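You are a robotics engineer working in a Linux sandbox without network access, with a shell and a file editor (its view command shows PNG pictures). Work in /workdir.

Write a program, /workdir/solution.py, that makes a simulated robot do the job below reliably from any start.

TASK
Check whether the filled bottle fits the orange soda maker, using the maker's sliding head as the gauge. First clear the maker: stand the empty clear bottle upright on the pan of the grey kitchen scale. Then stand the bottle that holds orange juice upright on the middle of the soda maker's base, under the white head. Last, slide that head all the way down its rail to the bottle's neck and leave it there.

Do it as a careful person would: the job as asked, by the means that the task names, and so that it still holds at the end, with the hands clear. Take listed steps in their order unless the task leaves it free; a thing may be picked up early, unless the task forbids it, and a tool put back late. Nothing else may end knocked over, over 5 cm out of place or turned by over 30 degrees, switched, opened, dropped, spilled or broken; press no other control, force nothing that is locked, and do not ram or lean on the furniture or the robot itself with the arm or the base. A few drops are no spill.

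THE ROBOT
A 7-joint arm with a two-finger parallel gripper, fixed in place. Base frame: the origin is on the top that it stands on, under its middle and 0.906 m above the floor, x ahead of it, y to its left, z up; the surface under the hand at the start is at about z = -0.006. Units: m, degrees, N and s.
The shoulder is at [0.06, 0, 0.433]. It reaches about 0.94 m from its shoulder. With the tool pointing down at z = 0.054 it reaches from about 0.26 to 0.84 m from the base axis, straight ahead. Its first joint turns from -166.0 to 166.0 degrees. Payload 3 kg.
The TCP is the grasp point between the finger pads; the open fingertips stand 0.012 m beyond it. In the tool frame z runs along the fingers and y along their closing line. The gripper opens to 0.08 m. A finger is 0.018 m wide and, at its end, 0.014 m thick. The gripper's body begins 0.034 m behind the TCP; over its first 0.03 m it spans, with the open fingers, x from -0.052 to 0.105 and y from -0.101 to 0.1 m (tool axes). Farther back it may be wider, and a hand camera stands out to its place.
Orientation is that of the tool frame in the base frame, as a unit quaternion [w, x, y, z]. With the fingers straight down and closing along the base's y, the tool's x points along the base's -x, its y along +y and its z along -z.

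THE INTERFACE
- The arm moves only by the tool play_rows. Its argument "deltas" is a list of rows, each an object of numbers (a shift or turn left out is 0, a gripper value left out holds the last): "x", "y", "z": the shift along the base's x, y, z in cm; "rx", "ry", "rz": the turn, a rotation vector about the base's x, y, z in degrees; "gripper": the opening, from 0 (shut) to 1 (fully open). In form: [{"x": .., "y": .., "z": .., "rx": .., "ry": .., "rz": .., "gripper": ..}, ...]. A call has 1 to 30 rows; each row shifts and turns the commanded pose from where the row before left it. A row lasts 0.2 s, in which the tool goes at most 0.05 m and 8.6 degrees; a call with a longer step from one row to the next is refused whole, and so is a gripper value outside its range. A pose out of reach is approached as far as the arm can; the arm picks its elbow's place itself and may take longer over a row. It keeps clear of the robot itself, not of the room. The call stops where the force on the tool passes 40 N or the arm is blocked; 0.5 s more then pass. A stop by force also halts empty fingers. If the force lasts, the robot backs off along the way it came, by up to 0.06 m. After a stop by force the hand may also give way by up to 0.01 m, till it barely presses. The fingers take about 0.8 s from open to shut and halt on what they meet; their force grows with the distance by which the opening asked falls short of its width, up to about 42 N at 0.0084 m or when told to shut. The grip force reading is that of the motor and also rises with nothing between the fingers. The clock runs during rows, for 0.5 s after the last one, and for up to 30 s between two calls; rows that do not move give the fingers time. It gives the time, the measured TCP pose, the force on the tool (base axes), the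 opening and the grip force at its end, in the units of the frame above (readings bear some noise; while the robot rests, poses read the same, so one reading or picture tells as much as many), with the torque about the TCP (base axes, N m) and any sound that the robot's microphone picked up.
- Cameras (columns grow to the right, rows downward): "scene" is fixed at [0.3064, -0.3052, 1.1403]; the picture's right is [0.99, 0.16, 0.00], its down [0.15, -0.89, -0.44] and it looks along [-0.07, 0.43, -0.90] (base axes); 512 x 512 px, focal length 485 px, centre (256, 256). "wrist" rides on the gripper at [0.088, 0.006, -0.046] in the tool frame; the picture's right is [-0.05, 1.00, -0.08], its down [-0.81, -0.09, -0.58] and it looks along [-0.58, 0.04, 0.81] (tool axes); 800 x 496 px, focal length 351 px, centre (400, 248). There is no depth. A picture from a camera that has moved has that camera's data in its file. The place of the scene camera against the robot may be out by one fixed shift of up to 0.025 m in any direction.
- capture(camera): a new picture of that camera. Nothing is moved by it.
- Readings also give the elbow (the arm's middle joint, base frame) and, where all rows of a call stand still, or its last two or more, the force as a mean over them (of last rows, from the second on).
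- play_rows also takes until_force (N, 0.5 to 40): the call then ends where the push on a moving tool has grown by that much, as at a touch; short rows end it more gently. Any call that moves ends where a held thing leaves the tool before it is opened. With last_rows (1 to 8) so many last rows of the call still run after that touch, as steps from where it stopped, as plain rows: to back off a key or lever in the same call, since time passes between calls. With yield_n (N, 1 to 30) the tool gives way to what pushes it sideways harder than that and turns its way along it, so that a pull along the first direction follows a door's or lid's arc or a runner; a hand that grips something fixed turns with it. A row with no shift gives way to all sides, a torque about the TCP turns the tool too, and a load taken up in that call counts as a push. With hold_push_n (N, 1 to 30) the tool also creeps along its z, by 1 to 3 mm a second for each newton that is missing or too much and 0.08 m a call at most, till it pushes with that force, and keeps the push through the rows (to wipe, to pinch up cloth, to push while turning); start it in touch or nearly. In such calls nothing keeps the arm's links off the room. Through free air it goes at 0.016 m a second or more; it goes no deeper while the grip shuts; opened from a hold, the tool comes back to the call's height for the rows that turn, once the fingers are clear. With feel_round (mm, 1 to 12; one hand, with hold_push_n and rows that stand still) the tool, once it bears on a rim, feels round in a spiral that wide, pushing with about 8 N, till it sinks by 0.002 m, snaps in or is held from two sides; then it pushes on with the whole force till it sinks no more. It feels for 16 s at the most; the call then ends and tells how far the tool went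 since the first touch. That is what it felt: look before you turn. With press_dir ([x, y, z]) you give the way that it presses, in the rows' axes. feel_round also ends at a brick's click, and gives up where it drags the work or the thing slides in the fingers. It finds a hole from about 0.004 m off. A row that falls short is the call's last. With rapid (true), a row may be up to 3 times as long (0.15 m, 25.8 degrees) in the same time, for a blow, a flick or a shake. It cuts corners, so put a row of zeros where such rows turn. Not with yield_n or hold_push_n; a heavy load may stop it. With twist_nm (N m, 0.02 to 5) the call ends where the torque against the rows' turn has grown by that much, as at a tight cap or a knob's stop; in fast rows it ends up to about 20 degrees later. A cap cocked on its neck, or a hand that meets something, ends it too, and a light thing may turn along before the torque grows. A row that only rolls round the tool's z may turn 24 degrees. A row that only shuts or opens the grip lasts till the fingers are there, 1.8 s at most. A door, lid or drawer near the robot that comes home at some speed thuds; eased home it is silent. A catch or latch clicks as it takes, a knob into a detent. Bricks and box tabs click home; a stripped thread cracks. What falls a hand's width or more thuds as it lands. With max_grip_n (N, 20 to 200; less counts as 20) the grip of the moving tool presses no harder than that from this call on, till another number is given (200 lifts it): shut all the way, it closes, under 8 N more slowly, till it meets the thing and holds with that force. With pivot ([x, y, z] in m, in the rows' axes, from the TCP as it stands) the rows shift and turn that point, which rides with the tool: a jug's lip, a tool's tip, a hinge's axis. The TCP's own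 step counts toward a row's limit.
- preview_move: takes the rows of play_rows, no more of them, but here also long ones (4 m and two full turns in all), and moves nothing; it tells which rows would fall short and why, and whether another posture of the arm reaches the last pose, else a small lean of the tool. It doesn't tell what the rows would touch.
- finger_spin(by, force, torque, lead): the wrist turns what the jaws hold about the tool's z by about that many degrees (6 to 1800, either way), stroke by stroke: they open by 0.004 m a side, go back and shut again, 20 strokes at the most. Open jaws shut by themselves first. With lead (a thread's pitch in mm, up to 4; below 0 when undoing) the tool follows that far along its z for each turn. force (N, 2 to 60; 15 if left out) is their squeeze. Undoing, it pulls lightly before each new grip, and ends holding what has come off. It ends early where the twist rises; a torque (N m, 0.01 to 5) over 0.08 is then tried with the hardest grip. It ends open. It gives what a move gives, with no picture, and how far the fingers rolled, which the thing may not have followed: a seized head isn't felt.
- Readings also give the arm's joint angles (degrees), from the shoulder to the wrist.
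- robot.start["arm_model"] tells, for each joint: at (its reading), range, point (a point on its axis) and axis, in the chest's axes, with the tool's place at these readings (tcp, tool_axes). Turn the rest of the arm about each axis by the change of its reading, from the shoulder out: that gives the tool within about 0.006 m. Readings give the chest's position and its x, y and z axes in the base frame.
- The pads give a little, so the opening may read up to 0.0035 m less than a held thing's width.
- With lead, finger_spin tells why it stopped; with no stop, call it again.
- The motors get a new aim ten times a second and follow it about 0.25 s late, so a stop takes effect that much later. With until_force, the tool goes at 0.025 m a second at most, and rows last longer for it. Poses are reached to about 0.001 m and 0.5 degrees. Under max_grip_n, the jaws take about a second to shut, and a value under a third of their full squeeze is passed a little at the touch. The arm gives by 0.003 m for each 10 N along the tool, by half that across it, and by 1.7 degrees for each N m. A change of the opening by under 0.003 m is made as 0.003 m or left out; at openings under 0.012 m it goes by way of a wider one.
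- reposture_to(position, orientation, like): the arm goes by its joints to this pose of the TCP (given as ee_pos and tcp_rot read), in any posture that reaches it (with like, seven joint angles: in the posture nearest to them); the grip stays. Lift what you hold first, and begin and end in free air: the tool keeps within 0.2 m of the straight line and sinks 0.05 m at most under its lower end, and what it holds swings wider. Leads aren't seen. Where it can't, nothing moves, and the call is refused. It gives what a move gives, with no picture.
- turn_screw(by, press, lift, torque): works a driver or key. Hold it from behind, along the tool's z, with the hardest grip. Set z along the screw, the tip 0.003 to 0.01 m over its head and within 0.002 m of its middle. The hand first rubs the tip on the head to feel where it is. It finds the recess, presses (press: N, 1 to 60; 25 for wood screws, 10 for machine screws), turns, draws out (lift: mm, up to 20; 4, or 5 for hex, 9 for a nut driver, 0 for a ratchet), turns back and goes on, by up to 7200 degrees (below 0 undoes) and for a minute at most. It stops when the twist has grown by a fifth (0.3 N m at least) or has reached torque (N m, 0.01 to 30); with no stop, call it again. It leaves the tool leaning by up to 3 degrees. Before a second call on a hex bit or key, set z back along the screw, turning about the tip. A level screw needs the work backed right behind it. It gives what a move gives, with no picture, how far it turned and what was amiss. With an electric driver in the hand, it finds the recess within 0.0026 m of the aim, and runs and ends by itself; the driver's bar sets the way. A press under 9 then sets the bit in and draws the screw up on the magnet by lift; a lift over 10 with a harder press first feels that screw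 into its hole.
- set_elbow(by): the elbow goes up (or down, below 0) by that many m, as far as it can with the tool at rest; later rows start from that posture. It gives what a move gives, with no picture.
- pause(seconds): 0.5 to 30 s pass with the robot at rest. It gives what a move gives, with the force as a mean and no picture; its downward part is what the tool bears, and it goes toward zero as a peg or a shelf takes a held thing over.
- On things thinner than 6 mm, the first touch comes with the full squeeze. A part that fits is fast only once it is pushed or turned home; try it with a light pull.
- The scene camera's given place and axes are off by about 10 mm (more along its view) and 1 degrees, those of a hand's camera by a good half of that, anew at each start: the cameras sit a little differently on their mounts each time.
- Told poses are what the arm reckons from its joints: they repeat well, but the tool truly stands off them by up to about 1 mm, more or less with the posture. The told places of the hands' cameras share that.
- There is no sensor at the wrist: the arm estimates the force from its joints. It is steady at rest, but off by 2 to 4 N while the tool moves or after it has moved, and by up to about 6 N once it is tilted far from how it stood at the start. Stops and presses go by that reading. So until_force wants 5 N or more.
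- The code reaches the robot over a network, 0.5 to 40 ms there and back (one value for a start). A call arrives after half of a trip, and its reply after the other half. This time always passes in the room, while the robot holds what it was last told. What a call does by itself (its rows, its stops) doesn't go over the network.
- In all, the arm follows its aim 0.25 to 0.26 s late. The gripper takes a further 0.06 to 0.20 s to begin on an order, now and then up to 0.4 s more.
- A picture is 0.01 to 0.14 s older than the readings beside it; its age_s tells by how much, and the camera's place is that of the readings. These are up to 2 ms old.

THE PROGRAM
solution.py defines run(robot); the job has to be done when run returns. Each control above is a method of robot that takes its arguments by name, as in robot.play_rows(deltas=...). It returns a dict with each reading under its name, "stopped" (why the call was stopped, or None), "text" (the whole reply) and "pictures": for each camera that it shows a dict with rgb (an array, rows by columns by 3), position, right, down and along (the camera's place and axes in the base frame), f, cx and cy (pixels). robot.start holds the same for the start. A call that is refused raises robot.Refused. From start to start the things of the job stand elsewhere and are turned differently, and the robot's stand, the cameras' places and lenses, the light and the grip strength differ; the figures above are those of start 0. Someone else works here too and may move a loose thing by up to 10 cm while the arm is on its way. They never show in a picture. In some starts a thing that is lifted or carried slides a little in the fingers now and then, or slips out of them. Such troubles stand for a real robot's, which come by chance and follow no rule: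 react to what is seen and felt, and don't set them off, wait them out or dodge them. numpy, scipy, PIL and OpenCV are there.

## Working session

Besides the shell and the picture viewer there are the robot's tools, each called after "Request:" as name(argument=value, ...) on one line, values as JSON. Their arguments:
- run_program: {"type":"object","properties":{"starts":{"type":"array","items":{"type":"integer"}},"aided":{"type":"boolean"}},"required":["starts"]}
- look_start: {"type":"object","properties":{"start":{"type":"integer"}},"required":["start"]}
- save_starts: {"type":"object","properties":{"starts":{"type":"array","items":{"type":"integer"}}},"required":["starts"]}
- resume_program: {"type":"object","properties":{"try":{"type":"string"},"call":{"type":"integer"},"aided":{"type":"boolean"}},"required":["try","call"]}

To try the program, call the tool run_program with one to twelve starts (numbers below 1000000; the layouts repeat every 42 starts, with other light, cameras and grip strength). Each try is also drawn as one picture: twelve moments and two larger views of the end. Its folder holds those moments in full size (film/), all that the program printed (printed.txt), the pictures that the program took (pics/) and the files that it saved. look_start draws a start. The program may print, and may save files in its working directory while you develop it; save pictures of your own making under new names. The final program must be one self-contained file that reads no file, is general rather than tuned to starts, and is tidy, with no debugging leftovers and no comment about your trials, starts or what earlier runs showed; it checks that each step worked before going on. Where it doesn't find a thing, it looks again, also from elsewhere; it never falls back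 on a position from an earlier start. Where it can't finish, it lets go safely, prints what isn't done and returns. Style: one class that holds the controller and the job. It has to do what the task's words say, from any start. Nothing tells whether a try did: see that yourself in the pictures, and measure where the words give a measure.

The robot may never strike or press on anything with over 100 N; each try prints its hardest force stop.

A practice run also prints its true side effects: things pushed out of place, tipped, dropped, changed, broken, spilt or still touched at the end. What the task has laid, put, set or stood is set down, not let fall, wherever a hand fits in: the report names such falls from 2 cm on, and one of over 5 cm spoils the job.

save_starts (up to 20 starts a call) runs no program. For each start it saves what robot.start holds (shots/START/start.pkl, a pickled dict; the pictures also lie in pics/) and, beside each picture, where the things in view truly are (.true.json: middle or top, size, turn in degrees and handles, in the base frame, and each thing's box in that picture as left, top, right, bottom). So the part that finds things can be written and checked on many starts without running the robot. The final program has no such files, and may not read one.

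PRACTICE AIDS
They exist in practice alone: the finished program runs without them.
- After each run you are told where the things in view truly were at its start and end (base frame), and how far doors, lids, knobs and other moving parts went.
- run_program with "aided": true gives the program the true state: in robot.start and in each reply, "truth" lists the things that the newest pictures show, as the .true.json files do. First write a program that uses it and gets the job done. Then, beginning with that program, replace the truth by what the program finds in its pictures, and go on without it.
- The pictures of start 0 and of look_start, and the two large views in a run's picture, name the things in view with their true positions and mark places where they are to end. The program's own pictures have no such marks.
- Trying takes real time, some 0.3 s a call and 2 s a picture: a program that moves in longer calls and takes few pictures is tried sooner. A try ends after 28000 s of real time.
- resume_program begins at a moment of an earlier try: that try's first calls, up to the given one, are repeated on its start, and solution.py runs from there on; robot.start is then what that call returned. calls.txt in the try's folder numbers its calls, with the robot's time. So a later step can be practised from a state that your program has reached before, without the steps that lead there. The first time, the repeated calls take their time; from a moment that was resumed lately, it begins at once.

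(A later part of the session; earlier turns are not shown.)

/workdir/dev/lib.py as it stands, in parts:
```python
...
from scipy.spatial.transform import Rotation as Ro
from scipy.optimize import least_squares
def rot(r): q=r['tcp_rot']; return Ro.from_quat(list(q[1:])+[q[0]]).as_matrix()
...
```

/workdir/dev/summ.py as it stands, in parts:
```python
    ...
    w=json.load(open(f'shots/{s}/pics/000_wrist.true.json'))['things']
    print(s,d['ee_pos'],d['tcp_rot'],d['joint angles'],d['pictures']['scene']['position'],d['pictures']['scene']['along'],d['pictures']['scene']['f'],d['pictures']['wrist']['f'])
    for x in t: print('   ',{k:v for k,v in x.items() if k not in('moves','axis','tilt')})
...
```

View /workdir/dev/m.png

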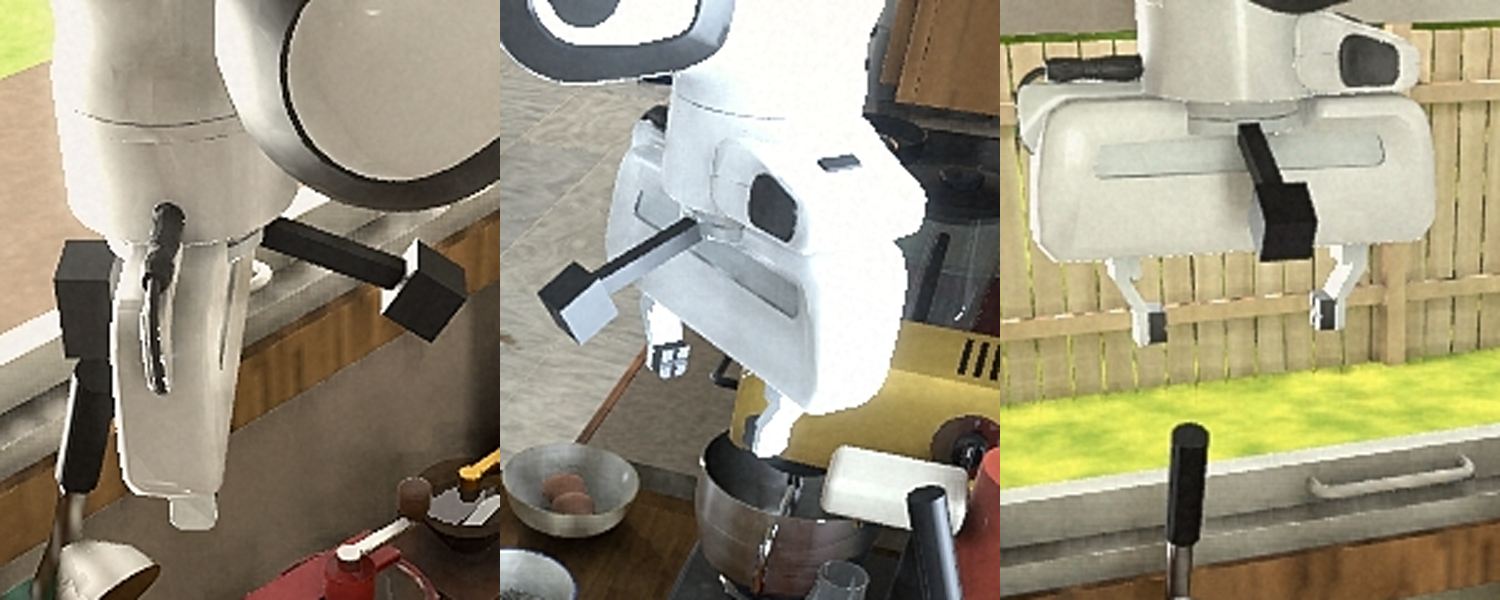

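```bash
cd /workdir; mkdir -p src; cat > src/head.py <<'E'
"""Clear the soda maker, stand the juice bottle in it and slide its head down."""

from types import SimpleNamespace

import cv2
import numpy as np
from scipy.optimize import least_squares
from scipy.spatial.transform import Rotation

UP = np.array([0.0, 0.0, 1.0])

# Sizes in m. The maker's frame has its origin where a bottle stands and x toward the column.
BOTTLE_HEIGHT = 0.206
BOTTLE_RADIUS = 0.0385
NECK_RADIUS = 0.021
BOTTLE_PROFILE = ((0.0, 0.125, 0.183, BOTTLE_HEIGHT), (BOTTLE_RADIUS, BOTTLE_RADIUS, NECK_RADIUS, NECK_RADIUS))
BASE_THICKNESS = 0.016
SCALE_THICKNESS = 0.018
HEAD_BOTTOM, HEAD_TOP, HEAD_TRAVEL = 0.281, 0.321, 0.075

# A bottle is taken by its neck with the fingers this far below level, so that the hand fits under the head.
GRIP_HEIGHT = 0.195
GRIP_PITCH = np.radians(26)

# Spheres that cover the hand and the last link: x, y, z in the tool frame, and radius.
HAND_SPHERES = np.array(
    [(0, y, z, r) for y in (-0.08, -0.04, 0, 0.04, 0.08) for z, r in ((-0.054, 0.022), (-0.08, 0.028))]
    + [(0, y, -0.008, 0.014) for y in (-0.05, 0.05)]
    + [(0.093, 0, -0.054, 0.022), (0.06, 0, -0.08, 0.014), (-0.034, 0, -0.08, 0.024),
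       (0.04, -0.04, -0.125, 0.03), (0, 0, -0.145, 0.047), (0, 0, -0.2, 0.05), (0, 0, -0.25, 0.055)])
SAFE_GAP = 0.03


class Failure(Exception):
    pass


class SodaJob:
    """Controller and job: find the things, plan round them, move and check each step."""

    def __init__(self, robot):
        self.robot = robot
        self.now = robot.start
        self.arm = {key: np.array(value, float) for key, value in robot.start["arm_model"].items()}
        self.chest = np.array(robot.start["chest position"])
        self.shoulder = self.chest + self.arm["point"][1]
        self.places = {}
        self.held = None
        self.load = None

E
cat > src/motion.py <<'E'
    # ------------------------------------------------------------------ geometry

    @property
    def position(self):
        return np.array(self.now["ee_pos"])

    @property
    def rotation(self):
        return Rotation.from_quat(self.now["tcp_rot"], scalar_first=True).as_matrix()

    @property
    def joints(self):
        return np.radians(self.now["joint angles"])

    @staticmethod
    def heading(angle):
        return np.stack([np.cos(angle), np.sin(angle), np.zeros_like(angle)], -1)

    @staticmethod
    def turned(points, yaw):
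        """Points turned about the vertical."""
        x, y, z = np.moveaxis(np.asarray(points, float), -1, 0)
        cos, sin = np.cos(yaw), np.sin(yaw)
        return np.stack(np.broadcast_arrays(cos * x - sin * y, sin * x + cos * y, z), -1)

    def on(self, place, points):
        """Points of a thing's own frame in the base frame; a place is x, y, z and yaw."""
        return place[..., :3] + self.turned(points, place[..., 3])

    def bearing(self, point):
        return np.arctan2(point[1] - self.shoulder[1], point[0] - self.shoulder[0])

    def tool(self, azimuth, pitch):
        """Tool orientation: fingers along an azimuth, pitched down, closing level, camera underneath."""
        ahead = self.heading(azimuth)
        z = ahead * np.cos(pitch) - UP * np.sin(pitch)
        x = -ahead * np.sin(pitch) - UP * np.cos(pitch)
        return np.stack([x, np.cross(z, x), z], -1)

    # ------------------------------------------------------------------ planning

    def forward(self, joints):
        """TCP, tool orientation, and each joint's point and axis, for a batch of postures."""
        turn = np.tile(np.eye(3), (len(joints), 1, 1))
        shift = np.tile(self.chest, (len(joints), 1))
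        points, axes = [], []
        for angle, point, axis in zip((joints - np.radians(self.arm["at"])).T, self.arm["point"], self.arm["axis"]):
            points.append(turn @ point + shift)
            axes.append(turn @ axis)
            turn = turn @ Rotation.from_rotvec(np.outer(angle, axis)).as_matrix()
            shift = points[-1] - turn @ point
        return turn @ self.arm["tcp"] + shift, turn @ self.arm["tool_axes"].T, points, axes

    def obstacles(self):
        """Upright rounded blocks to keep off: x, y, yaw, half length, half width, radius, bottom, top."""
        blocks = [(*self.shoulder[:2], 0, 0, 0, 0.11, -1, self.shoulder[2] + 0.08),
                  (-0.03, 0.03, 0, 0.18, 0.17, 0, -1, 0.1),
                  (-0.16, 0.16, 0, 0, 0, 0.05, -1, 2)]

        def add(place, x, y, length, width, radius, bottom, top):
            middle = self.on(place, (x, y, 0))
            blocks.append((*middle[:2], place[3], length, width, radius, middle[2] + bottom, middle[2] + top))

        if "maker" not in self.places:
            return np.array(blocks + [(0, 0, 0, 2, 2, 0, -1, 0.43)])
        maker = self.places["maker"]
        add(maker, 0.122, 0, 0, 0, 0.045, -1, 0.35)
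        add(maker, 0.021, 0, 0.046, 0.023, 0.01, HEAD_BOTTOM, HEAD_TOP)
        add(maker, 0, 0, 0, 0, 0.004, 0.25, HEAD_TOP)
        # The maker stands at a wall in a row of appliances, the nearest as tall as itself.
        add(maker, 0.7, 0, 0.5, 2, 0, -1, 2)
        add(maker, 0.1, 0.3, 0.26, 0.1, 0.05, -1, 0.35)
        add(maker, 0.2, -0.2, 0.19, 0.02, 0.035, -1, 0.42)
        add(maker, 0.2, -0.7, 0.22, 0.35, 0.06, -1, 0.22)
        for name in ("empty", "juice"):
            if name in self.places and name != self.held:
                add(self.places[name], 0, 0, 0, 0, BOTTLE_RADIUS, -1, 0.15)
                add(self.places[name], 0, 0, 0, 0, NECK_RADIUS, -1, BOTTLE_HEIGHT)
        return np.array(blocks)

    def gaps(self, centres, radii):
        """Distance of spheres from each obstacle."""
        x, y, yaw, length, width, radius, bottom, top = self.obstacles().T
        dx, dy, z = centres[..., :1] - x, centres[..., 1:2] - y, centres[..., 2:]

        def outside(a, b):
            return np.hypot(a.clip(0), b.clip(0)) + np.maximum(a, b).clip(None, 0)

        level = outside(abs(dx * np.cos(yaw) + dy * np.sin(yaw)) - length,
                        abs(dy * np.cos(yaw) - dx * np.sin(yaw)) - width) - radius
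        return outside(level, np.maximum(bottom - z, z - top)) - radii[:, None]

    def strain(self, joints):
        """TCP, tool orientation and residuals that grow near obstacles, joint limits and with a low elbow."""
        tcp, tool, points, axes = self.forward(joints)
        spheres = HAND_SPHERES if self.held is None else np.vstack([HAND_SPHERES, self.load])
        elbow, wrist = points[3], points[5]
        links = [elbow, (elbow + wrist) / 2, wrist + 0.05 * axes[5], wrist - 0.05 * axes[5]]
        centres = np.concatenate([np.stack(links, 1), tcp[:, None] + spheres[:, :3] @ tool.transpose(0, 2, 1)], 1)
        near = (SAFE_GAP - self.gaps(centres, np.r_[0.08, 0.075, 0.065, 0.065, spheres[:, 3]])).clip(0)
        low, high = np.radians(self.arm["range"]).T
        limit = (np.radians(18) - np.minimum(joints - low, high - joints)).clip(0)
        reach = wrist - self.shoulder
        sideways = np.cross(reach, elbow - self.shoulder)[:, 2] / np.hypot(*reach[:, :2].T)
        posture = np.stack([1.2 * sideways, 10 * (0.27 - wrist[:, 2]).clip(0), 10 * (0.5 - elbow[:, 2]).clip(0),
                            0.1 * joints[:, 2], 0.05 * joints[:, 4]], 1)
        return tcp, tool, np.hstack([30 * np.linalg.norm(near, axis=2), 5 * limit, posture])

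    @staticmethod
    def linearised(residuals, joints):
        """Gauss-Newton matrices, gradients and costs of residuals that each depend on one posture."""
        nudged = joints + 1e-4 * np.vstack([np.zeros(7), np.eye(7)])[:, None]
        values = residuals(nudged.reshape(-1, 7)).reshape(8, len(joints), -1)
        slopes = ((values[1:] - values[0]) / 1e-4).transpose(1, 0, 2)
        return slopes @ slopes.transpose(0, 2, 1), (slopes @ values[0][..., None])[..., 0], (values[0] ** 2).sum(1)

    def postures(self, positions, rotations, seed=None):
        """The least strained posture for each of some tool poses, and its cost."""
        positions = np.broadcast_to(positions, (len(rotations), 3))
        joints = np.tile(np.radians([0, -15, 0, 125, 0, 65, 0]) if seed is None else seed, (len(rotations), 1))
        if seed is None:
            joints[:, 0] = self.bearing(positions.T)

        def residuals(batch):
            tcp, tool, strain = self.strain(batch)
            twist = Rotation.from_matrix(tool @ np.tile(rotations, (8, 1, 1)).transpose(0, 2, 1)).as_rotvec()
            return np.hstack([stiffness * (tcp - np.tile(positions, (8, 1))), 0.3 * stiffness * twist, strain])

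        for stiffness, damping in zip(np.geomspace(20, 1000, 40), np.geomspace(0.3, 30, 40)):
            matrices, gradients, costs = self.linearised(residuals, joints)
            step = np.linalg.solve(matrices + damping * np.eye(7), gradients[..., None])[..., 0]
            joints = joints - step / np.maximum(1, abs(step).max(1, keepdims=True) / 0.3)
        return joints, costs

    @staticmethod
    def resampled(path, count):
        """Evenly spaced postures along a path."""
        path = np.asarray(path)
        way = np.r_[0, np.cumsum(np.linalg.norm(np.diff(path, axis=0), axis=1) + 1e-9)]
        return np.stack([np.interp(np.linspace(0, way[-1], count), way, column) for column in path.T], 1)

    def relaxed(self, path, residuals, count=26):
        """A path with the same ends, pulled taut and away from obstacles, and its cost."""
        path = self.resampled(path, count)
        steps = np.diff(np.eye(count), axis=0)
        springs = 6 * steps.T @ steps

        def cost(trial):
            return (residuals(trial) ** 2).sum() + (trial * (springs @ trial)).sum()

        damping, best = 10.0, cost(path)
        for _ in range(60):
            matrices, gradients, _ = self.linearised(residuals, path[1:-1])
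            system = block_diag(*matrices) + np.kron(springs[1:-1, 1:-1] + damping * np.eye(count - 2), np.eye(7))
            trial = path.copy()
            trial[1:-1] -= np.linalg.solve(system, (gradients + (springs @ path)[1:-1]).ravel()).reshape(-1, 7)
            value = cost(trial)
            if value < best:
                path, best, damping = trial, value, damping / 3
            else:
                damping *= 5
        between = (residuals(self.resampled(path, 4 * count)) ** 2).sum() / 4
        return path, between + (path * (springs @ path)).sum()

    # ------------------------------------------------------------------ moving

    def play(self, poses, **options):
        """Go through tool poses by rows; tell whether the last one was reached."""
        positions = np.array([self.position] + [pose[0] for pose in poses])
        turns = Rotation.from_matrix([self.rotation] + [pose[1] for pose in poses])
        steps = np.hstack([100 * np.diff(positions, axis=0), (turns[1:] * turns[:-1].inv()).as_rotvec(degrees=True)])
        rows = [dict(zip(("x", "y", "z", "rx", "ry", "rz"), step)) for step in steps.tolist()]
        for first in range(0, len(rows), 30):
            self.now = self.robot.play_rows(deltas=rows[first:first + 30], **options)
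            if self.now["stopped"] or np.linalg.norm(self.position - positions[:first + 31][-1]) > 0.012:
                return False
        return True

    def glide(self, position, rotation=None, step=0.02, **options):
        """Move the tool in a straight line, by at most `step` a row."""
        shift = position - self.position
        turn = np.zeros(3) if rotation is None else Rotation.from_matrix(rotation @ self.rotation.T).as_rotvec()
        count = int(max(np.linalg.norm(shift) / step, np.linalg.norm(turn) / 0.1)) + 1
        return self.play([(self.position + part * shift, Rotation.from_rotvec(part * turn).as_matrix() @ self.rotation)
                          for part in np.arange(1, count + 1) / count], **options)

    def jaws(self, opening):
        self.now = self.robot.play_rows(deltas=[{"gripper": opening}, {}, {}])

    def travel(self, position, rotation, goal=None):
        """Take the empty hand to a pose, round the obstacles."""
        if goal is None:
            goal = self.postures(position, rotation[None])[0][0]

        def residuals(batch):
            return self.strain(batch)[2]

        def worst(path):
            return (residuals(self.resampled(path, 40)) ** 2).sum(1).max()

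        start = self.joints
        raised = np.radians([0, -20, 0, -25, 0, 0, 0])
        guesses = ([start, goal], [start, start + raised, goal + raised, goal])
        path = min((self.relaxed(guess, residuals) for guess in guesses), key=lambda result: result[1])[0]
        while len(path) > 1:
            leg = next(index for index in range(len(path) - 1, 0, -1) if index == 1 or (
                abs(path[index] - path[0]).max() < 1 and worst(path[[0, index]]) < worst(path[:index + 1]) + 0.05))
            path = path[leg:]
            tcp, tool = (position, rotation) if len(path) == 1 else (part[0] for part in self.forward(path[:1])[:2])
            try:
                self.now = self.robot.reposture_to(
                    position=tcp.tolist(), orientation=Rotation.from_matrix(tool).as_quat(scalar_first=True).tolist(),
                    like=np.degrees(path[0]).tolist())
            except self.robot.Refused:
                self.glide(tcp, tool)
            if np.linalg.norm(self.position - tcp) > 0.02:
                raise Failure("the arm was stopped on its way")

    def carry(self, position, rotation, goal, floor):
        """Take the held bottle to a pose, upright, with its foot at least as high as `floor` tells."""
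        axis = rotation.T @ UP

        def residuals(batch):
            tcp, tool, strain = self.strain(batch)
            foot = tcp - GRIP_HEIGHT * UP
            return np.hstack([strain, 40 * (tool @ axis)[:, :2], 40 * (floor(foot) - foot[:, 2]).clip(0)[:, None]])

        start = self.joints
        azimuths = self.bearing(position + self.position) + np.radians([-80, -40, 40, 80])
        middle = (position + self.position) / 2
        middle[2] = floor(middle[None])[0] + GRIP_HEIGHT + 0.03
        guesses = [[start, goal]] + [[start, via, goal] for via in self.postures(middle, self.tool(azimuths, GRIP_PITCH))[0]]
        path = min((self.relaxed(guess, residuals) for guess in guesses), key=lambda result: result[1])[0]
        tcp, tool, _, _ = self.forward(self.resampled(path, 400))
        self.planned = path
        turns = Rotation.from_matrix(tool)
        effort = np.maximum(np.linalg.norm(np.diff(tcp, axis=0), axis=1) / 0.025, (turns[1:] * turns[:-1].inv()).magnitude() / 0.08)
        way = np.r_[0, np.cumsum(effort)]
        eased = (1 - np.cos(np.linspace(0, np.pi, int(way[-1]) + 4)[1:-1])) / 2
        return self.play([(tcp[i], tool[i]) for i in np.searchsorted(way, eased * way[-1])] + [(position, rotation)])

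E
sed -i 's/^from scipy.optimize import least_squares/from scipy.linalg import block_diag\n&/' src/head.py
cat > src/spy.py <<'E'


class Spy:
    """Development only: logs calls."""
    def __init__(s, robot):
        s.r = robot; s.start = robot.start; s.Refused = robot.Refused; s.log = []; s.last = robot.start; s.truth = {}; s.tag = ''
        s.note(robot.start)
    def note(s, r):
        for t in r.get('truth') or []:
            n = t['name']; p = np.array(t.get('centre', t.get('top')))
            if n == 'soda bottle':
                if not any(np.allclose(p, o, atol=0.0015) for o in s.truth.setdefault('bottles', [])):
                    s.truth['bottles'].append(p); print('      TRUTH bottle', p, 'tilt', t.get('tilt'))
            else:
                if n in s.truth and np.linalg.norm(p - s.truth[n].get('centre', s.truth[n].get('top'))) > 0.003: print('      TRUTH moved', n, p)
                s.truth[n] = t
    def __getattr__(s, name):
        def call(**k):
            try: r = getattr(s.r, name)(**k)
            except s.Refused as e:
                print('   REFUSED', name, e); raise
            if 'ee_pos' in r:
                s.last = r
                known = ('time_s', 'ee_pos', 'tcp_rot', 'force', 'wrist_torque', 'grip_width', 'gripper_force', 'joint angles', 'elbow', 'chest', 'joints allow')
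                print('  ', name[:6], len(k.get('deltas', ())), r['time_s'], r['ee_pos'], 'F', r['force'], 'g', r['grip_width'], r['gripper_force'], np.round(r['joint angles']).astype(int).tolist(), r['stopped'] or '', '|'.join(l for l in r['text'].split('\n') if not l.startswith(known)))
            if name == 'capture':
                pics = {c: {a: b for a, b in p.items() if a != 'rgb'} for c, p in r['pictures'].items()}
                s.log.append(dict(tag=s.tag, now={a: b for a, b in s.last.items() if a not in ('pictures', 'truth')}, pictures=pics, truth=r.get('truth')))
                print('   capture', len(s.log) - 1, k['camera'], s.tag)
            s.note(r)
            return r
        return call
    def save(s):
        import pickle; pickle.dump(s.log, open('log.pkl', 'wb'))
E
cat > src/aided.py <<'E'
    def know(self):
        T = self.robot.start['truth']
        b = [t for t in T if t['name'] == 'soda bottle']
        e = max(b, key=lambda t: t['centre'][2]); j = min(b, key=lambda t: t['centre'][2])
        p = [t for t in T if t['name'] == 'kitchen scale pan'][0]
        f = lambda t: np.array([*t['centre'][:2], t['foot_top_z'][0], np.radians(t['yaw'] + 90)])
        self.places = dict(maker=f(e), empty=f(e), juice=f(j), scale=np.array([*p['top'], np.radians(p['yaw'] + 90)]))

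    def best_azimuth(self, foot, backs=(0, 0.07)):
        az = self.bearing(foot) + np.radians(np.arange(-120, 121, 5))
        R = self.tool(az, GRIP_PITCH)
        sols = [self.postures(foot[:3] + GRIP_HEIGHT * UP - b * R[:, :, 2], R) for b in backs]
        cost = sum(c for _, c in sols) + 0.02 * np.linalg.norm(sols[0][0] - self.joints, axis=1) ** 2
        i = cost.argmin()
        print('azimuth', np.degrees(az[i]).round(), 'rel maker', np.degrees(az[i] - self.places['maker'][3]).round(), cost[i].round(2))
        return az[i], [q[i] for q, _ in sols]

E
cat > src/exp1.py <<'E'
    def work(self):
        self.know(); m = self.places['maker']
        R = self.tool(m[3], GRIP_PITCH); p = m[:3] + GRIP_HEIGHT * UP
        self.travel(p - 0.07 * R[:, 2], R); self.robot.capture(camera='wrist')
        self.glide(p, R); self.robot.capture(camera='wrist'); self.jaws(0); self.robot.capture(camera='wrist'); self.robot.capture(camera='scene')
        self.glide(p + 0.004 * UP, R)
        for psi in (0, 30):
            for a in (20, 26, 30):
                R = self.tool(m[3] + np.radians(psi), np.radians(a))
                self.glide(p + 0.004 * UP, R)
                self.glide(p + 0.05 * UP, R, step=0.002, until_force=6)
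                print('TOUCH', psi, a, self.position - m[:3], self.now['force'], self.now['wrist_torque'])
                self.robot.capture(camera='scene')
        R = self.tool(m[3], GRIP_PITCH)
        self.glide(p + 0.004 * UP, R); self.glide(p - 0.01 * UP, R, step=0.002, until_force=6); self.jaws(1)
        self.glide(p - 0.07 * R[:, 2], R)
        R = self.tool(m[3], np.radians(90)); p = self.on(m, (0, 0, HEAD_TOP + 0.012))
        self.travel(p + 0.04 * UP, R); self.jaws(0)
        self.glide(p - 0.015 * UP, R, step=0.002, until_force=5)
        print('HEAD', self.position - m[:3])
        for i in range(10):
            if not self.glide(self.position - 0.01 * UP, R, step=0.002, until_force=25): break
        print('HEAD', self.position - m[:3])
        self.robot.capture(camera='scene'); self.glide(p + 0.04 * UP); self.robot.pause(seconds=3); self.robot.capture(camera='wrist')
E
cat > src/devrun.py <<'E'


def run(robot):
    np.set_printoptions(precision=4, suppress=True, linewidth=200)
    spy = Spy(robot)
    try:
        SodaJob(spy).work()
    finally:
        spy.save()
E
cat src/head.py src/motion.py src/aided.py src/exp1.py src/spy.py src/devrun.py > solution.py
cat > dev/fake.py <<'E'
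import sys,pickle,json,time,numpy as np
sys.path.insert(0,'/workdir')
from solution import *
np.set_printoptions(precision=3,suppress=True,linewidth=200)
class Fake:
    class Refused(Exception):pass
    def __init__(s,n):
        s.start=pickle.load(open(f'/workdir/shots/{n}/start.pkl','rb'))
        s.start['truth']=json.load(open(f'/workdir/shots/{n}/pics/000_scene.true.json'))['things']+json.load(open(f'/workdir/shots/{n}/pics/000_wrist.true.json'))['things']
if __name__=='__main__':
    j=SodaJob(Fake(0))
    for r,c in pickle.load(open('/workdir/runs/003_start0/log.pkl','rb'))[:5]:
        j.now=r;t,R,_,_=j.forward(j.joints[None]);print(t-j.position,abs(R-j.rotation).max())
    for n in (0,3,4,10,11,19,20,25):
        j=SodaJob(Fake(n));j.know();t=time.time()
        for k in('empty','scale','juice'):
            print(n,k,end=' ');a,q=j.best_azimuth(j.places[k]);print('      ',np.degrees(q[0]).round(),np.degrees(q[1]).round())
        print(time.time()-t)
E
python3 dev/fake.py
```

```text
[[ 0. -0. -0.]] 0.0012050319700217522
[[ 0. -0. -0.]] 0.0011020198658450112
[[0. 0. 0.]] 0.0014347865794606673
[[-0. -0.  0.]] 0.0007058289154036911
[[-0.  0.  0.]] 0.0013605848374677598
0 empty azimuth -24.0 rel maker -16.0 3.84
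       [124.  72. -67. 130.  -5.  19. 104.] [134.  67. -70. 133.  -5.  27. 104.]
0 scale azimuth 45.0 rel maker 53.0 0.68
       [ -34.   12.  -41.  159.   60.   77. -172.] [ -33.   10.  -52.  153.   49.   83. -169.]
0 juice azimuth 105.0 rel maker 113.0 2.78
       [ 133.  -73. -106.  155.   57.   -4. -153.] [ 119.  -56. -101.  162.   51.   12. -144.]
1.9949951171875
3 empty azimuth -22.0 rel maker -22.0 4.14
       [124.  73. -67. 128.  -1.  19. 101.] [133.  68. -70. 130.  -5.  27. 104.]
3 scale azimuth 81.0 rel maker 81.0 0.4
       [ -16.   22.  -43.  145.   44.   87. -178.] [ -31.   20.  -35.  137.   35.   92. -174.]
3 juice azimuth -87.0 rel maker -87.0 4.99
       [-45. -76. 112. 139.  29.  75. 111.] [-44. -79. 107. 130.  28.  85. 110.]
1.9592270851135254
4 empty azimuth -18.0 rel maker -25.0 8.93
       [130.  73. -67. 131.  -2.  19. 102.] [139.  66. -70. 133.  -8.  27. 107.]
4 scale azimuth 57.0 rel maker 50.0 0.35
       [ -23.   15.  -42.  155.   58.   80. -173.] [ -23.   15.  -51.  149.   49.   87. -171.]
4 juice azimuth 95.0 rel maker 88.0 3.1
       [ 140.  -75. -122.  158.  -19.  -22.  -86.] [ 122.  -81.  -99.  159.   66.  -15. -160.]
1.9650816917419434
10 empty azimuth -19.0 rel maker -24.0 6.65
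       [117.  73. -67. 124.  -6.  15. 101.] [128.  69. -70. 128.  -6.  21. 101.]
10 scale azimuth 85.0 rel maker 80.0 0.41
       [ -12.   21.  -43.  145.   43.   88. -178.] [ -28.   20.  -35.  136.   35.   93. -173.]
10 juice azimuth 89.0 rel maker 84.0 1.65
       [  83.   29.  -44.  142.  126.   69. -153.] [ 125.  -76. -105.  156.   28.  -13. -121.]
2.0113930702209473
11 empty azimuth -50.0 rel maker -7.0 1.79
       [ 63.  75. -63. 100. -15.  18. 102.] [ 74.  70. -66. 107. -14.  21. 101.]
11 scale azimuth 71.0 rel maker 114.0 0.31
       [ -20.   14.  -45.  156.   45.   81. -177.] [ -24.   14.  -49.  148.   37.   88. -174.]
11 juice azimuth -68.0 rel maker -25.0 1.34
       [ 91.  75. -66. 128.   6.  31. 102.] [100.  73. -69. 127.   7.  40. 101.]
1.970921516418457
19 empty azimuth -22.0 rel maker -19.0 3.1
       [120.  73. -67. 123.  -3.  21. 101.] [130.  69. -69. 125.  -4.  28. 102.]
19 scale azimuth 67.0 rel maker 70.0 0.27
       [ -21.   22.  -44.  145.   51.   87. -175.] [ -34.   20.  -39.  138.   42.   92. -171.]
19 juice azimuth 89.0 rel maker 92.0 3.63
       [ 135.  -75. -121.  157.  -17.  -22.  -86.] [ 117.  -80.  -99.  158.   67.  -15. -159.]
1.96840238571167
20 empty azimuth -9.0 rel maker -9.0 1.83
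       [118.  74. -64. 101.  -9.  29. 102.] [127.  71. -66. 105.  -7.  34. 101.]
20 scale azimuth 100.0 rel maker 100.0 4.96
       [   9.    5.  -39.  165.   48.   73. -174.] [   7.    3.  -47.  159.   37.   80. -169.]
20 juice azimuth -58.0 rel maker -58.0 3.75
       [132.  83. -69.  97.  21.  85. 111.] [129.  84. -73.  84.  22.  96. 111.]
2.0430691242218018
25 empty azimuth 17.0 rel maker 9.0 9.81
       [ -23.   78.   71.  148. -159.   96.  116.] [-50. -51. 137. 149.  62. -36.  26.]
25 scale azimuth 53.0 rel maker 45.0 0.4
       [ -18.   14.  -42.  157.   66.   77. -172.] [ -17.   12.  -54.  153.   55.   83. -169.]
25 juice azimuth -62.0 rel maker -70.0 14.38
       [-44. -72. 114. 138.  18.  55. 109.] [-40. -71. 110. 131.  16.  66. 110.]
1.9876887798309326
```

```bash
cd /workdir; cat > dev/fam.py <<'E'
from fake import *
rng=np.random.default_rng(0)
for n in map(int,sys.argv[2:]):
    j=SodaJob(Fake(n));j.know();m=j.places['maker']
    for k in sys.argv[1].split(','):
        P=j.places[k];b=j.bearing(P)
        print(n,k,'r',np.hypot(P[0]-.06,P[1]).round(2),'bearing rel maker',np.degrees(b-m[3]).round())
        del j.places[k]
        for psi in ((-20,0,20,40,55) if k=='empty' else (-70,-40,-10,20,50,80,110)):
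            N=150;R=np.repeat(j.tool(m[3]+np.radians(psi),GRIP_PITCH)[None],N,0)
            seeds=np.radians(rng.uniform([-60,-40,-60,90,-160,-20,-200],[60,70,60,160,160,120,110],(N,7)));seeds[:,0]+=b
            q,c=j.postures(P[:3]+GRIP_HEIGHT*UP,R,seeds)
            q=np.degrees(q);fam=np.where(q[:,6]>-120,0,np.where(q[:,4]>0,1,2));o=''
            for f in range(3):
                cc=np.where((fam==f)&(abs(q[:,2])<95),c,1e9);i=cc.argmin();o+=f'{cc[i]:5.1f} {str(q[i].round().astype(int).tolist()):42s}' if cc[i]<20 else ' '*48
            print(f'{psi:4d}',o)
        j.know()
E
python3 - <<'E'
s=open('src/motion.py').read()
s=s.replace("joints = np.tile(np.radians([0, -15, 0, 125, 0, 65, 0]) if seed is None else seed, (len(rotations), 1))","joints = np.tile(np.radians([0, -15, 0, 125, 0, 65, 0]), (len(rotations), 1)) if seed is None else seed")
open('src/motion.py','w').write(s)
E
cat src/head.py src/motion.py src/aided.py src/exp1.py src/spy.py src/devrun.py > solution.py; cd dev; python3 fam.py empty,juice 0 3 4 25;  python3 fam.py scale 0 20
```

```text
0 empty r 0.57 bearing rel maker 49.0
 -20   1.2 [123, 72, -67, 128, -2, 25, 104]                                                            3.6 [34, 33, 24, 121, -90, 75, -211]          
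   0   1.4 [125, 75, -69, 138, -11, -3, 104]                                                           1.9 [103, 41, -53, 128, -91, 28, -202]        
  20   3.2 [119, 79, -66, 143, 1, -32, 86]                                                             0.6 [73, 26, -25, 133, -132, 40, -191]        
  40   8.3 [-39, 73, 69, 140, -169, 59, 107]                                                           4.6 [74, 25, -29, 135, -166, 39, -173]        
  55  15.7 [127, 81, -69, 139, -188, 55, -97]          5.5 [102, 40, -56, 137, 169, 47, -140]         17.1 [102, 40, -56, 137, -191, 47, -141]       
0 juice r 0.42 bearing rel maker 63.0
 -70   3.4 [135, 82, -70, 113, 28, 90, 114]                                                            1.5 [66, 36, 3, 113, -30, 92, -195]           
 -40   8.2 [146, 67, -65, 132, 10, 58, 115]                                                            0.0 [36, 37, 40, 126, -64, 95, -191]          
 -10   6.0 [126, 65, -43, 116, 151, -42, -41]                                                          0.2 [31, 29, 45, 142, -88, 84, -196]          
  20   6.1 [-23, 81, 67, 162, -160, 115, 123]                                                          0.0 [76, 15, -4, 154, -114, 58, -191]         
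  50   7.0 [-50, 85, 57, 164, 173, 70, 95]                                                             1.1 [129, 25, -58, 159, -157, 48, -161]       
  80   3.5 [-47, 67, 64, 153, 165, 29, 109]            0.4 [-10, 20, 51, 159, 153, 49, -191]          19.6 [137, 46, -67, 164, -193, 73, -136]       
 110   0.3 [-45, 72, 51, 158, -49, -13, -65]           0.1 [101, 29, -59, 155, 119, 81, -159]                                                        
3 empty r 0.58 bearing rel maker 43.0
 -20   0.8 [124, 73, -67, 129, -2, 17, 101]                                                            3.8 [53, 31, 4, 122, -90, 63, -211]           
   0   0.7 [123, 76, -62, 136, 24, -12, 71]                                                            0.6 [111, 52, -63, 125, -99, 15, -191]        
  20   3.5 [-31, 74, 70, 139, -162, 76, 111]                                                           0.6 [62, 25, -14, 131, -143, 40, -191]        
  40   7.0 [127, 80, -69, 133, 173, 42, -95]                                                           8.4 [52, 23, -8, 133, -175, 40, -178]         
  55  14.1 [-23, 79, 64, 139, 2, -55, -77]             3.1 [95, 36, -50, 135, 160, 50, -144]                                                         
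3 juice r 0.32 bearing rel maker 33.0
 -70   5.2 [141, 66, -65, 149, 19, 56, 114]                                                            0.0 [47, 20, 10, 145, -51, 76, -191]          
 -40   4.3 [117, 61, -40, 134, 151, -37, -29]                                                          0.0 [34, 14, 25, 158, -78, 72, -189]          
 -10   8.6 [150, 76, -65, 153, -145, -7, -106]                                                         1.6 [135, 28, -70, 167, -105, 38, -175]       
  20                                                                                                  13.0 [136, 31, -69, 174, -149, 49, -150]       
  50   7.0 [-91, 68, 59, 166, 154, 23, 103]           11.2 [-67, 24, 70, 174, 143, 50, -201]                                                         
  80   3.3 [-78, 69, 39, 154, -125, -13, -4]           2.5 [-81, 50, 75, 166, 90, 16, -183]                                                          
 110   7.3 [-91, 72, 60, 161, -32, 35, -99]            7.0 [5, 14, 0, 156, 71, 67, -169]                                                             
4 empty r 0.56 bearing rel maker 40.0
 -20   2.6 [131, 73, -67, 133, -4, 12, 102]                                                            4.8 [68, 28, -8, 126, -90, 57, -209]          
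   0   5.1 [129, 77, -65, 141, 8, -17, 85]                                                             4.9 [105, 37, -50, 130, -111, 29, -191]       
  20   7.6 [-30, 73, 70, 142, -164, 73, 111]                                                           4.3 [58, 22, -6, 135, -148, 43, -191]         
  40   7.8 [129, 70, -67, 137, 174, 45, -107]                                                         11.3 [52, 22, -5, 136, -180, 41, -178]         
  55  12.8 [-20, 75, 61, 142, -3, -52, -71]            3.0 [99, 35, -51, 138, 157, 53, -145]                                                         
4 juice r 0.46 bearing rel maker 48.0
 -70  14.1 [137, 78, -68, 115, 21, 77, 111]                                                           15.2 [59, 37, 13, 113, -45, 91, -197]          
 -40   7.9 [146, 67, -64, 135, 3, 43, 113]                                                             0.4 [24, 44, 53, 128, -84, 100, -196]         
 -10   3.0 [132, 67, -45, 123, 133, -29, -28]                                                          0.3 [105, 24, -32, 144, -91, 50, -197]        
  20   5.8 [-28, 73, 66, 159, -167, 91, 118]                                                           0.0 [66, 15, -1, 153, -137, 55, -189]         
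  50   6.8 [-44, 73, 64, 154, 175, 47, 103]            6.9 [9, 19, 40, 155, 176, 53, -193]             9.1 [128, 34, -60, 156, -180, 54, -147]       
  80   3.4 [-37, 79, 58, 159, -11, -34, -90]           0.0 [43, 16, 1, 152, 131, 55, -170]                                                           
 110   5.3 [-43, 70, 66, 150, 7, 10, -113]             5.2 [-41, 66, 68, 149, 23, 12, -125]                                                          
25 empty r 0.53 bearing rel maker 44.0
 -20   4.1 [140, 71, -67, 138, -4, 15, 106]                                                            2.5 [61, 26, 6, 131, -90, 64, -206]           
   0   1.5 [128, 66, -47, 134, 78, -22, 19]                                                            0.6 [116, 36, -53, 136, -106, 31, -191]       
  20   4.4 [-28, 74, 70, 149, -164, 81, 113]                                                           0.6 [65, 19, -7, 142, -143, 47, -191]         
  40  10.5 [-36, 72, 68, 145, -175, 53, 105]          10.9 [129, 50, -64, 142, 181, 42, -131]          7.8 [86, 21, -30, 143, -175, 44, -170]        
  55  18.0 [139, 77, -68, 148, -188, 64, -104]         4.8 [112, 34, -56, 145, 163, 54, -146]         19.5 [130, 57, -67, 147, -192, 61, -123]       
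25 juice r 0.4 bearing rel maker 30.0
 -70   4.1 [136, 72, -66, 138, 18, 55, 109]                                                            4.6 [70, 26, -10, 134, -49, 72, -200]         
 -40   4.5 [115, 65, -44, 122, 151, -37, -38]                                                          0.5 [24, 23, 35, 148, -88, 77, -194]          
 -10   3.3 [129, 64, -42, 161, 54, -30, 57]                                                            0.3 [113, 23, -54, 157, -115, 43, -179]       
  20   8.5 [-72, 81, 55, 166, 169, 64, 96]            19.8 [-33, 25, 62, 167, 190, 65, -205]           4.5 [127, 37, -65, 162, -161, 47, -145]       
  50  16.7 [-67, 64, 64, 155, 157, 26, 115]           11.9 [-34, 21, 55, 162, 146, 49, -192]                                                         
  80                                                                                                                                                 
 110                                                                                                                                                 
0 scale r 0.27 bearing rel maker -37.0
 -70   8.0 [89, 68, -69, 168, -136, 0, -118]                                                                                                         
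 -40                                                                                                                                                 
 -10  19.3 [-182, 68, 63, 168, 147, 4, 102]                                                                                                          
  20   1.4 [-152, 59, 40, 152, -146, -25, 18]          5.4 [3, 4, -81, 173, 88, 68, -173]                                                            
  50   8.9 [-122, 52, 35, 136, -155, -47, 26]          0.1 [-6, 23, -67, 159, 69, 88, -177]                                                          
  80                                                   3.8 [-66, 14, -2, 149, 36, 78, -170]                                                          
 110                                                  11.2 [-59, 19, 0, 140, 18, 84, -173]            11.2 [-117, 33, 54, 141, -3, 80, -152]         
20 scale r 0.21 bearing rel maker 5.0
 -70   9.1 [124, 76, -63, 150, -154, -40, -80]                                                         5.9 [-54, 74, 80, 170, -90, 136, -173]        
 -40                                                                                                                                                 
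 -10                                                                                                                                                 
  20                                                                                                                                                 
  50  12.6 [-137, 73, 61, 164, 148, -21, 89]                                                                                                         
  80   9.8 [-86, 48, 30, 150, -151, -41, 13]           6.2 [64, 74, -80, 170, 90, 136, -187]                                                         
 110   4.3 [-132, 74, 67, 163, -38, 72, -106]          3.9 [57, 38, -76, 159, 60, 101, -191]                                                         
```

```bash
cd /workdir; python3 - <<'E'
s=open('src/motion.py').read()
a=s.index("    def postures(");b=s.index("        def residuals(batch):\n            tcp, tool, strain = self.strain(batch)\n            twist")
s=s[:a]+'''    def postures(self, positions, rotations, seed):
        """For each of some tool poses, the least strained posture of the seed's kind, and its cost."""
        positions = np.broadcast_to(positions, (len(rotations), 3))
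        joints = np.tile(seed, (len(rotations), 1))
        joints[:, 0] += self.bearing((positions - 0.2 * rotations[:, :, 2]).T) - self.bearing(self.forward(seed[None])[2][5][0])

'''+s[b:]
s=s.replace("limit = (np.radians(18)","limit = (np.radians(13)").replace("5 * limit","8 * limit")
s=s.replace('''    def travel(self, position, rotation, goal=None):
        """Take the empty hand to a pose, round the obstacles."""
        if goal is None:
            goal = self.postures(position, rotation[None])[0][0]
''','''    def travel(self, position, rotation, seed):
        """Take the empty hand to a pose, round the obstacles."""
        goal = self.postures(position, rotation[None], seed)[0][0]
''')
s=s.replace("def carry(self, position, rotation, goal, floor):","def carry(self, position, rotation, floor):")
s=s.replace("""        start = self.joints
        azimuths = self.bearing(position + self.position) + np.radians([-80, -40, 40, 80])
        middle = (position + self.position) / 2
""","""        start = self.joints
        goal = self.postures(position, rotation[None], SIDE_POSTURE)[0][0]
        middle = (position + self.position) / 2
        azimuths = self.bearing(middle) - np.radians([90, 60])
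""").replace("self.tool(azimuths, GRIP_PITCH))[0]]","self.tool(azimuths, GRIP_PITCH), SIDE_POSTURE)[0]]")
open('src/motion.py','w').write(s)
s=open('src/head.py').read()
s=s.replace("SAFE_GAP = 0.03\n","""SAFE_GAP = 0.03

# Kinds of posture: hand hanging down, and hand reaching in from the side with the wrist above it.
DOWN_POSTURE = np.radians([0, -15, 0, 125, 0, 65, 0])
SIDE_POSTURE = np.radians([0, 22, 0, 138, -95, 65, -190])
""")
open('src/head.py','w').write(s)
s=open('src/aided.py').read()
s=s.replace("np.arange(-120, 121, 5)","np.arange(-130, 0, 5)").replace("R[:, :, 2], R) for","R[:, :, 2], R, SIDE_POSTURE) for").replace(" + 0.02 * np.linalg.norm(sols[0][0] - self.joints, axis=1) ** 2","")
open('src/aided.py','w').write(s)
s=open('src/exp1.py').read()
s=s.replace("R[:, 2], R); self.robot","R[:, 2], R, SIDE_POSTURE); self.robot").replace("UP, R); self.jaws(0)","UP, R, DOWN_POSTURE); self.jaws(0)").replace("for psi in (0, 30)","for psi in (0, 18)")
open('src/exp1.py','w').write(s)
E
cat src/head.py src/motion.py src/aided.py src/exp1.py src/spy.py src/devrun.py > solution.py; python3 dev/fake.py | tail -n +6 | paste - - - - - - - | tr -s ' ' | cut -c1-420
```

```text
0 empty azimuth 21.0 rel maker 29.0 2.61	 [ 60. 23. -14. 134. -148. 41. -188.] [ 51. 11. -2. 147. -143. 45. -194.]	0 scale azimuth -115.0 rel maker -107.0 11.93	 [ 15. 4. -26. 168. -72. 65. -190.] [ 47. -2. -44. 166. -58. 74. -194.]	0 juice azimuth -60.0 rel maker -52.0 0.94	 [ 60. 32. 14. 121. -47. 88. -195.] [ 60. 35. 20. 112. -44. 97. -196.]	0.900820255279541
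3 empty azimuth 8.0 rel maker 8.0 1.51	 [ 75. 28. -24. 129. -122. 40. -196.] [ 103. 23. -46. 139. -115. 37. -196.]	3 scale azimuth -119.0 rel maker -119.0 1.64	 [ -20. 7. 13. 162. -65. 70. -190.] [ 2. 3. 3. 159. -51. 75. -195.]	3 juice azimuth -87.0 rel maker -87.0 0.93	 [ 50. 23. 3. 138. -37. 80. -192.] [ 60. 23. -2. 130. -30. 87. -195.]	0.7863695621490479
4 empty azimuth 32.0 rel maker 25.0 6.17	 [ 36. 22. 14. 136. -155. 45. -195.] [ 49. 10. 4. 148. -152. 44. -192.]	4 scale azimuth -118.0 rel maker -125.0 0.34	 [ -19. 7. 12. 162. -65. 70. -190.] [ 5. 3. 0. 159. -51. 75. -195.]	4 juice azimuth 15.0 rel maker 8.0 0.95	 [ 72. 17. -3. 150. -120. 56. -192.] [ 80. 8. -2. 158. -109. 58. -196.]	0.7385902404785156
10 empty azimuth 26.0 rel maker 21.0 4.07	 [ 36. 27. 7. 126. -154. 40. -196.] [ 36. 15. 10. 139. -151. 41. -196.]	10 scale azimuth -145.0 rel maker -150.0 0.0	 [ -8. 13. -2. 150. -40. 76. -192.] [ 3. 13. -6. 142. -33. 84. -196.]	10 juice azimuth 14.0 rel maker 9.0 0.95	 [ 61. 21. -2. 142. -127. 52. -196.] [ 87. 12. -21. 150. -118. 50. -196.]	0.8717050552368164
11 empty azimuth -25.0 rel maker 18.0 1.85	 [ 46. 55. -46. 95. -113. 12. -196.] [ 56. 45. -50. 109. -114. 16. -196.]	11 scale azimuth -159.0 rel maker -116.0 0.0	 [ -10. 11. -4. 154. -32. 76. -190.] [ -5. 11. -3. 145. -26. 85. -192.]	11 juice azimuth -23.0 rel maker 20.0 0.95	 [ 17. 23. -3. 137. -133. 48. -195.] [ 31. 13. -10. 147. -127. 49. -196.]	0.7481942176818848
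19 empty azimuth 3.0 rel maker 6.0 3.29	 [ 96. 40. -48. 122. -108. 26. -196.] [ 124. 52. -72. 131. -94. 11. -196.]	19 scale azimuth -113.0 rel maker -110.0 3.41	 [ -17. 6. 5. 164. -75. 67. -192.] [ 3. 0. -2. 162. -60. 72. -197.]	19 juice azimuth 9.0 rel maker 12.0 0.95	 [ 64. 17. -2. 149. -120. 56. -193.] [ 80. 7. -8. 157. -109. 57. -196.]	0.8701694011688232
20 empty azimuth 21.0 rel maker 21.0 2.5	 [ 107. 60. -58. 102. -101. 8. -196.] [ 122. 57. -66. 114. -98. 6. -196.]	20 scale azimuth -95.0 rel maker -95.0 2.41	 [ 9. 6. 29. 164. -45. 74. -187.] [ 45. 3. 3. 157. -33. 80. -192.]	20 juice azimuth 32.0 rel maker 32.0 0.95	 [ 71. 21. -1. 140. -134. 50. -195.] [ 81. 11. -5. 150. -127. 51. -196.]	0.8071722984313965
25 empty azimuth 12.0 rel maker 4.0 1.5	 [ 84. 22. -21. 138. -117. 46. -196.] [ 128. 22. -58. 146. -105. 38. -196.]	25 scale azimuth -97.0 rel maker -105.0 10.7	 [ 7. 5. -9. 166. -80. 64. -190.] [ 51. -2. -38. 166. -64. 71. -195.]	25 juice azimuth -17.0 rel maker -25.0 1.04	 [ 59. 15. -0. 154. -99. 62. -192.] [ 72. 8. -2. 158. -86. 64. -196.]	0.7434837818145752
```

Request:
run_program(starts=[3], aided=true)

```text
start 3: the program ran to its end; ended at 76 s after 57 calls; force stops 1, the hardest at 40 N; side effects: none; picture: runs/004_start3/film.png
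truly, at the start (base frame, m): soda bottle middle [0.484, 0.395, 0.112], turned -90.0 degrees; kitchen scale pan top [0.273, -0.17, 0.011], turned -99.0 degrees; soda bottle middle [0.328, 0.171, 0.096], turned -173.0 degrees; soda maker head middle [0.506, 0.396, 0.31], slid to 0.0004 (shut 0.0, open 0.075); soda maker gas button middle [0.609, 0.396, 0.355], slid to -0.0 (shut 0.0, open 0.003); citrus press lever middle [0.507, 0.21, 0.305], turned to 59.9 degrees (shut -8.0, open 70.0); stand mixer speed dial middle [0.539, 0.548, 0.281], turned to 0.0 degrees (shut 0.0, open 120.0); stand mixer head middle [0.464, 0.621, 0.278], turned to -0.0 degrees (shut 0.0, open 50.0); soda maker middle [0.539, 0.396, 0.173], turned -90.0 degrees
truly, at the end (base frame, m): soda bottle middle [0.484, 0.396, 0.112], turned -90.0 degrees; kitchen scale pan top [0.273, -0.17, 0.011], turned -99.0 degrees; soda bottle middle [0.328, 0.171, 0.096], turned -173.0 degrees; soda maker base top [0.484, 0.395, 0.009], turned -90.0 degrees; soda maker head middle [0.506, 0.396, 0.235], slid to 0.075 (shut 0.0, open 0.075); soda maker gas button middle [0.609, 0.396, 0.355], slid to -0.0 (shut 0.0, open 0.003); stand mixer speed dial middle [0.539, 0.548, 0.281], turned to 0.0 degrees (shut 0.0, open 120.0); citrus press lever middle [0.507, 0.21, 0.305], turned to 59.9 degrees (shut -8.0, open 70.0); stand mixer head middle [0.464, 0.621, 0.278], turned to -0.0 degrees (shut 0.0, open 50.0); soda maker middle [0.539, 0.396, 0.173], turned -90.0 degrees; stand mixer beater middle [0.384, 0.62, 0.124], turned to 0.0 degrees (shut 0.0, open 180.0); mixer bowl middle [0.384, 0.601, 0.108], turned -89.0 degrees; citrus press middle [0.505, 0.209, 0.1], turned -79.0 degrees; drinking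 glass middle [0.483, 0.205, 0.044], turned -79.0 degrees; stand mixer middle [0.454, 0.62, 0.105], turned -89.0 degrees; rice bowl middle [0.223, 0.432, 0.026], turned -140.0 degrees
truly, parts that move: soda maker head slides from 0 (shut) to 75 (open) mm: 0.4 at the start, 0.4 to 75 on the way, 75 at the end; soda maker gas button slides from 0 (shut) to 3 (open) mm: -0 at the start, -0 to -0 on the way, -0 at the end; citrus press lever turns from -8 (shut) to 70 (open) degrees: 59.9 at the start, 59.9 to 59.9 on the way, 59.9 at the end; stand mixer speed dial turns from 0 (shut) to 120 (open) degrees: 0 at the start, 0 to 0 on the way, 0 at the end; stand mixer head turns from 0 (shut) to 50 (open) degrees: -0 at the start, -0 to -0 on the way, -0 at the end; stand mixer beater turns from 0 (shut) to 180 (open) degrees: 0 at the start, 0 to 0 on the way, 0 at the end
l changed by as much as was asked; the commanded pose now lies on the row's line, as far along as the tool got stopped in row 24: the force on the tool changed by as much as was asked; the commanded pose now lies on the row's line, as far along as the tool got
HEAD [ 0.0001 -0.0003  0.3303]
   play_r 6 58.3 [0.4839, 0.3948, 0.3341] F [-3.6, -1.5, 9.2] g 0.0 18.6 [41, 12, 2, 118, 0, 50, 43]  
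      TRUTH moved soda maker head [0.506 0.396 0.305]
   play_r 6 60.0 [0.484, 0.3947, 0.324] F [-3.2, -2.1, 9.3] g 0.0 18.7 [41, 12, 2, 119, -1, 48, 43]  
      TRUTH moved soda maker head [0.506 0.396 0.294]
   play_r 6 61.8 [0.4838, 0.3947, 0.3137] F [-2.1, -1.8, 10.1] g 0.0 18.7 [41, 14, 2, 119, -1, 47, 43]  
      TRUTH moved soda maker head [0.506 0.396 0.284]
   play_r 6 63.5 [0.4838, 0.3948, 0.3031] F [-1.9, -1.9, 10.1] g 0.0 18.5 [41, 14, 2, 120, -1, 46, 44]  
      TRUTH moved soda maker head [0.506 0.396 0.273]
   play_r 6 65.2 [0.484, 0.395, 0.2931] F [-3.3, -2.3, 9.7] g 0.0 18.4 [41, 15, 2, 120, -1, 45, 44]  
      TRUTH moved soda maker head [0.506 0.396 0.264]
   play_r 6 67.0 [0.484, 0.3949, 0.2825] F [-4.1, -1.5, 8.8] g 0.0 18.1 [41, 16, 2, 120, -1, 43, 44]  
      TRUTH moved soda maker head [0.506 0.396 0.253]
   play_r 6 68.7 [0.4842, 0.3951, 0.2723] F [-4.7, -1.2, 10.0] g 0.0 18.6 [41, 18, 2, 121, -1, 42, 44]  
      TRUTH moved soda maker head [0.506 0.396 0.243]
      TRUTH moved lemon half [0.226 0.133 0.019]
   play_r 6 70.4 [0.4842, 0.3949, 0.2647] F [-0.8, 0.8, 3.1] g 0.0 0.0 [41, 18, 2, 121, -1, 41, 44] stopped in row 6: the force on the tool passed its limit at 40 N (the readings are from after the stop); the commanded pose is now the measured one stops so far: 1, the hardest at 40 N|stopped in row 6: the force on the tool passed its limit at 40 N (the readings are from after the stop); the commanded pose is now the measured one
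      TRUTH moved soda maker head [0.506 0.396 0.235]
      TRUTH moved lemon half [0.225 0.218 0.019]
      TRUTH moved lemon half [0.226 0.133 0.019]
HEAD [ 0.0002 -0.0001  0.2557]
   capture 10 scene 
      TRUTH moved lemon half [0.225 0.218 0.019]
      TRUTH moved lemon half [0.226 0.133 0.019]
   play_r 6 72.2 [0.4837, 0.395, 0.3822] F [0.7, 1.2, -0.7] g 0.0 0.1 [40, 8, 3, 116, 0, 56, 43]  stops so far: 1, the hardest at 40 N
   pause 0 75.7 [0.484, 0.395, 0.3819] F [0.7, 1.0, -0.2] g 0.0 0.0 [40, 8, 3, 116, 0, 56, 43]  mean force: [0.66, 1.08, -0.19]|stops so far: 1, the hardest at 40 N
   capture 11 wrist
```

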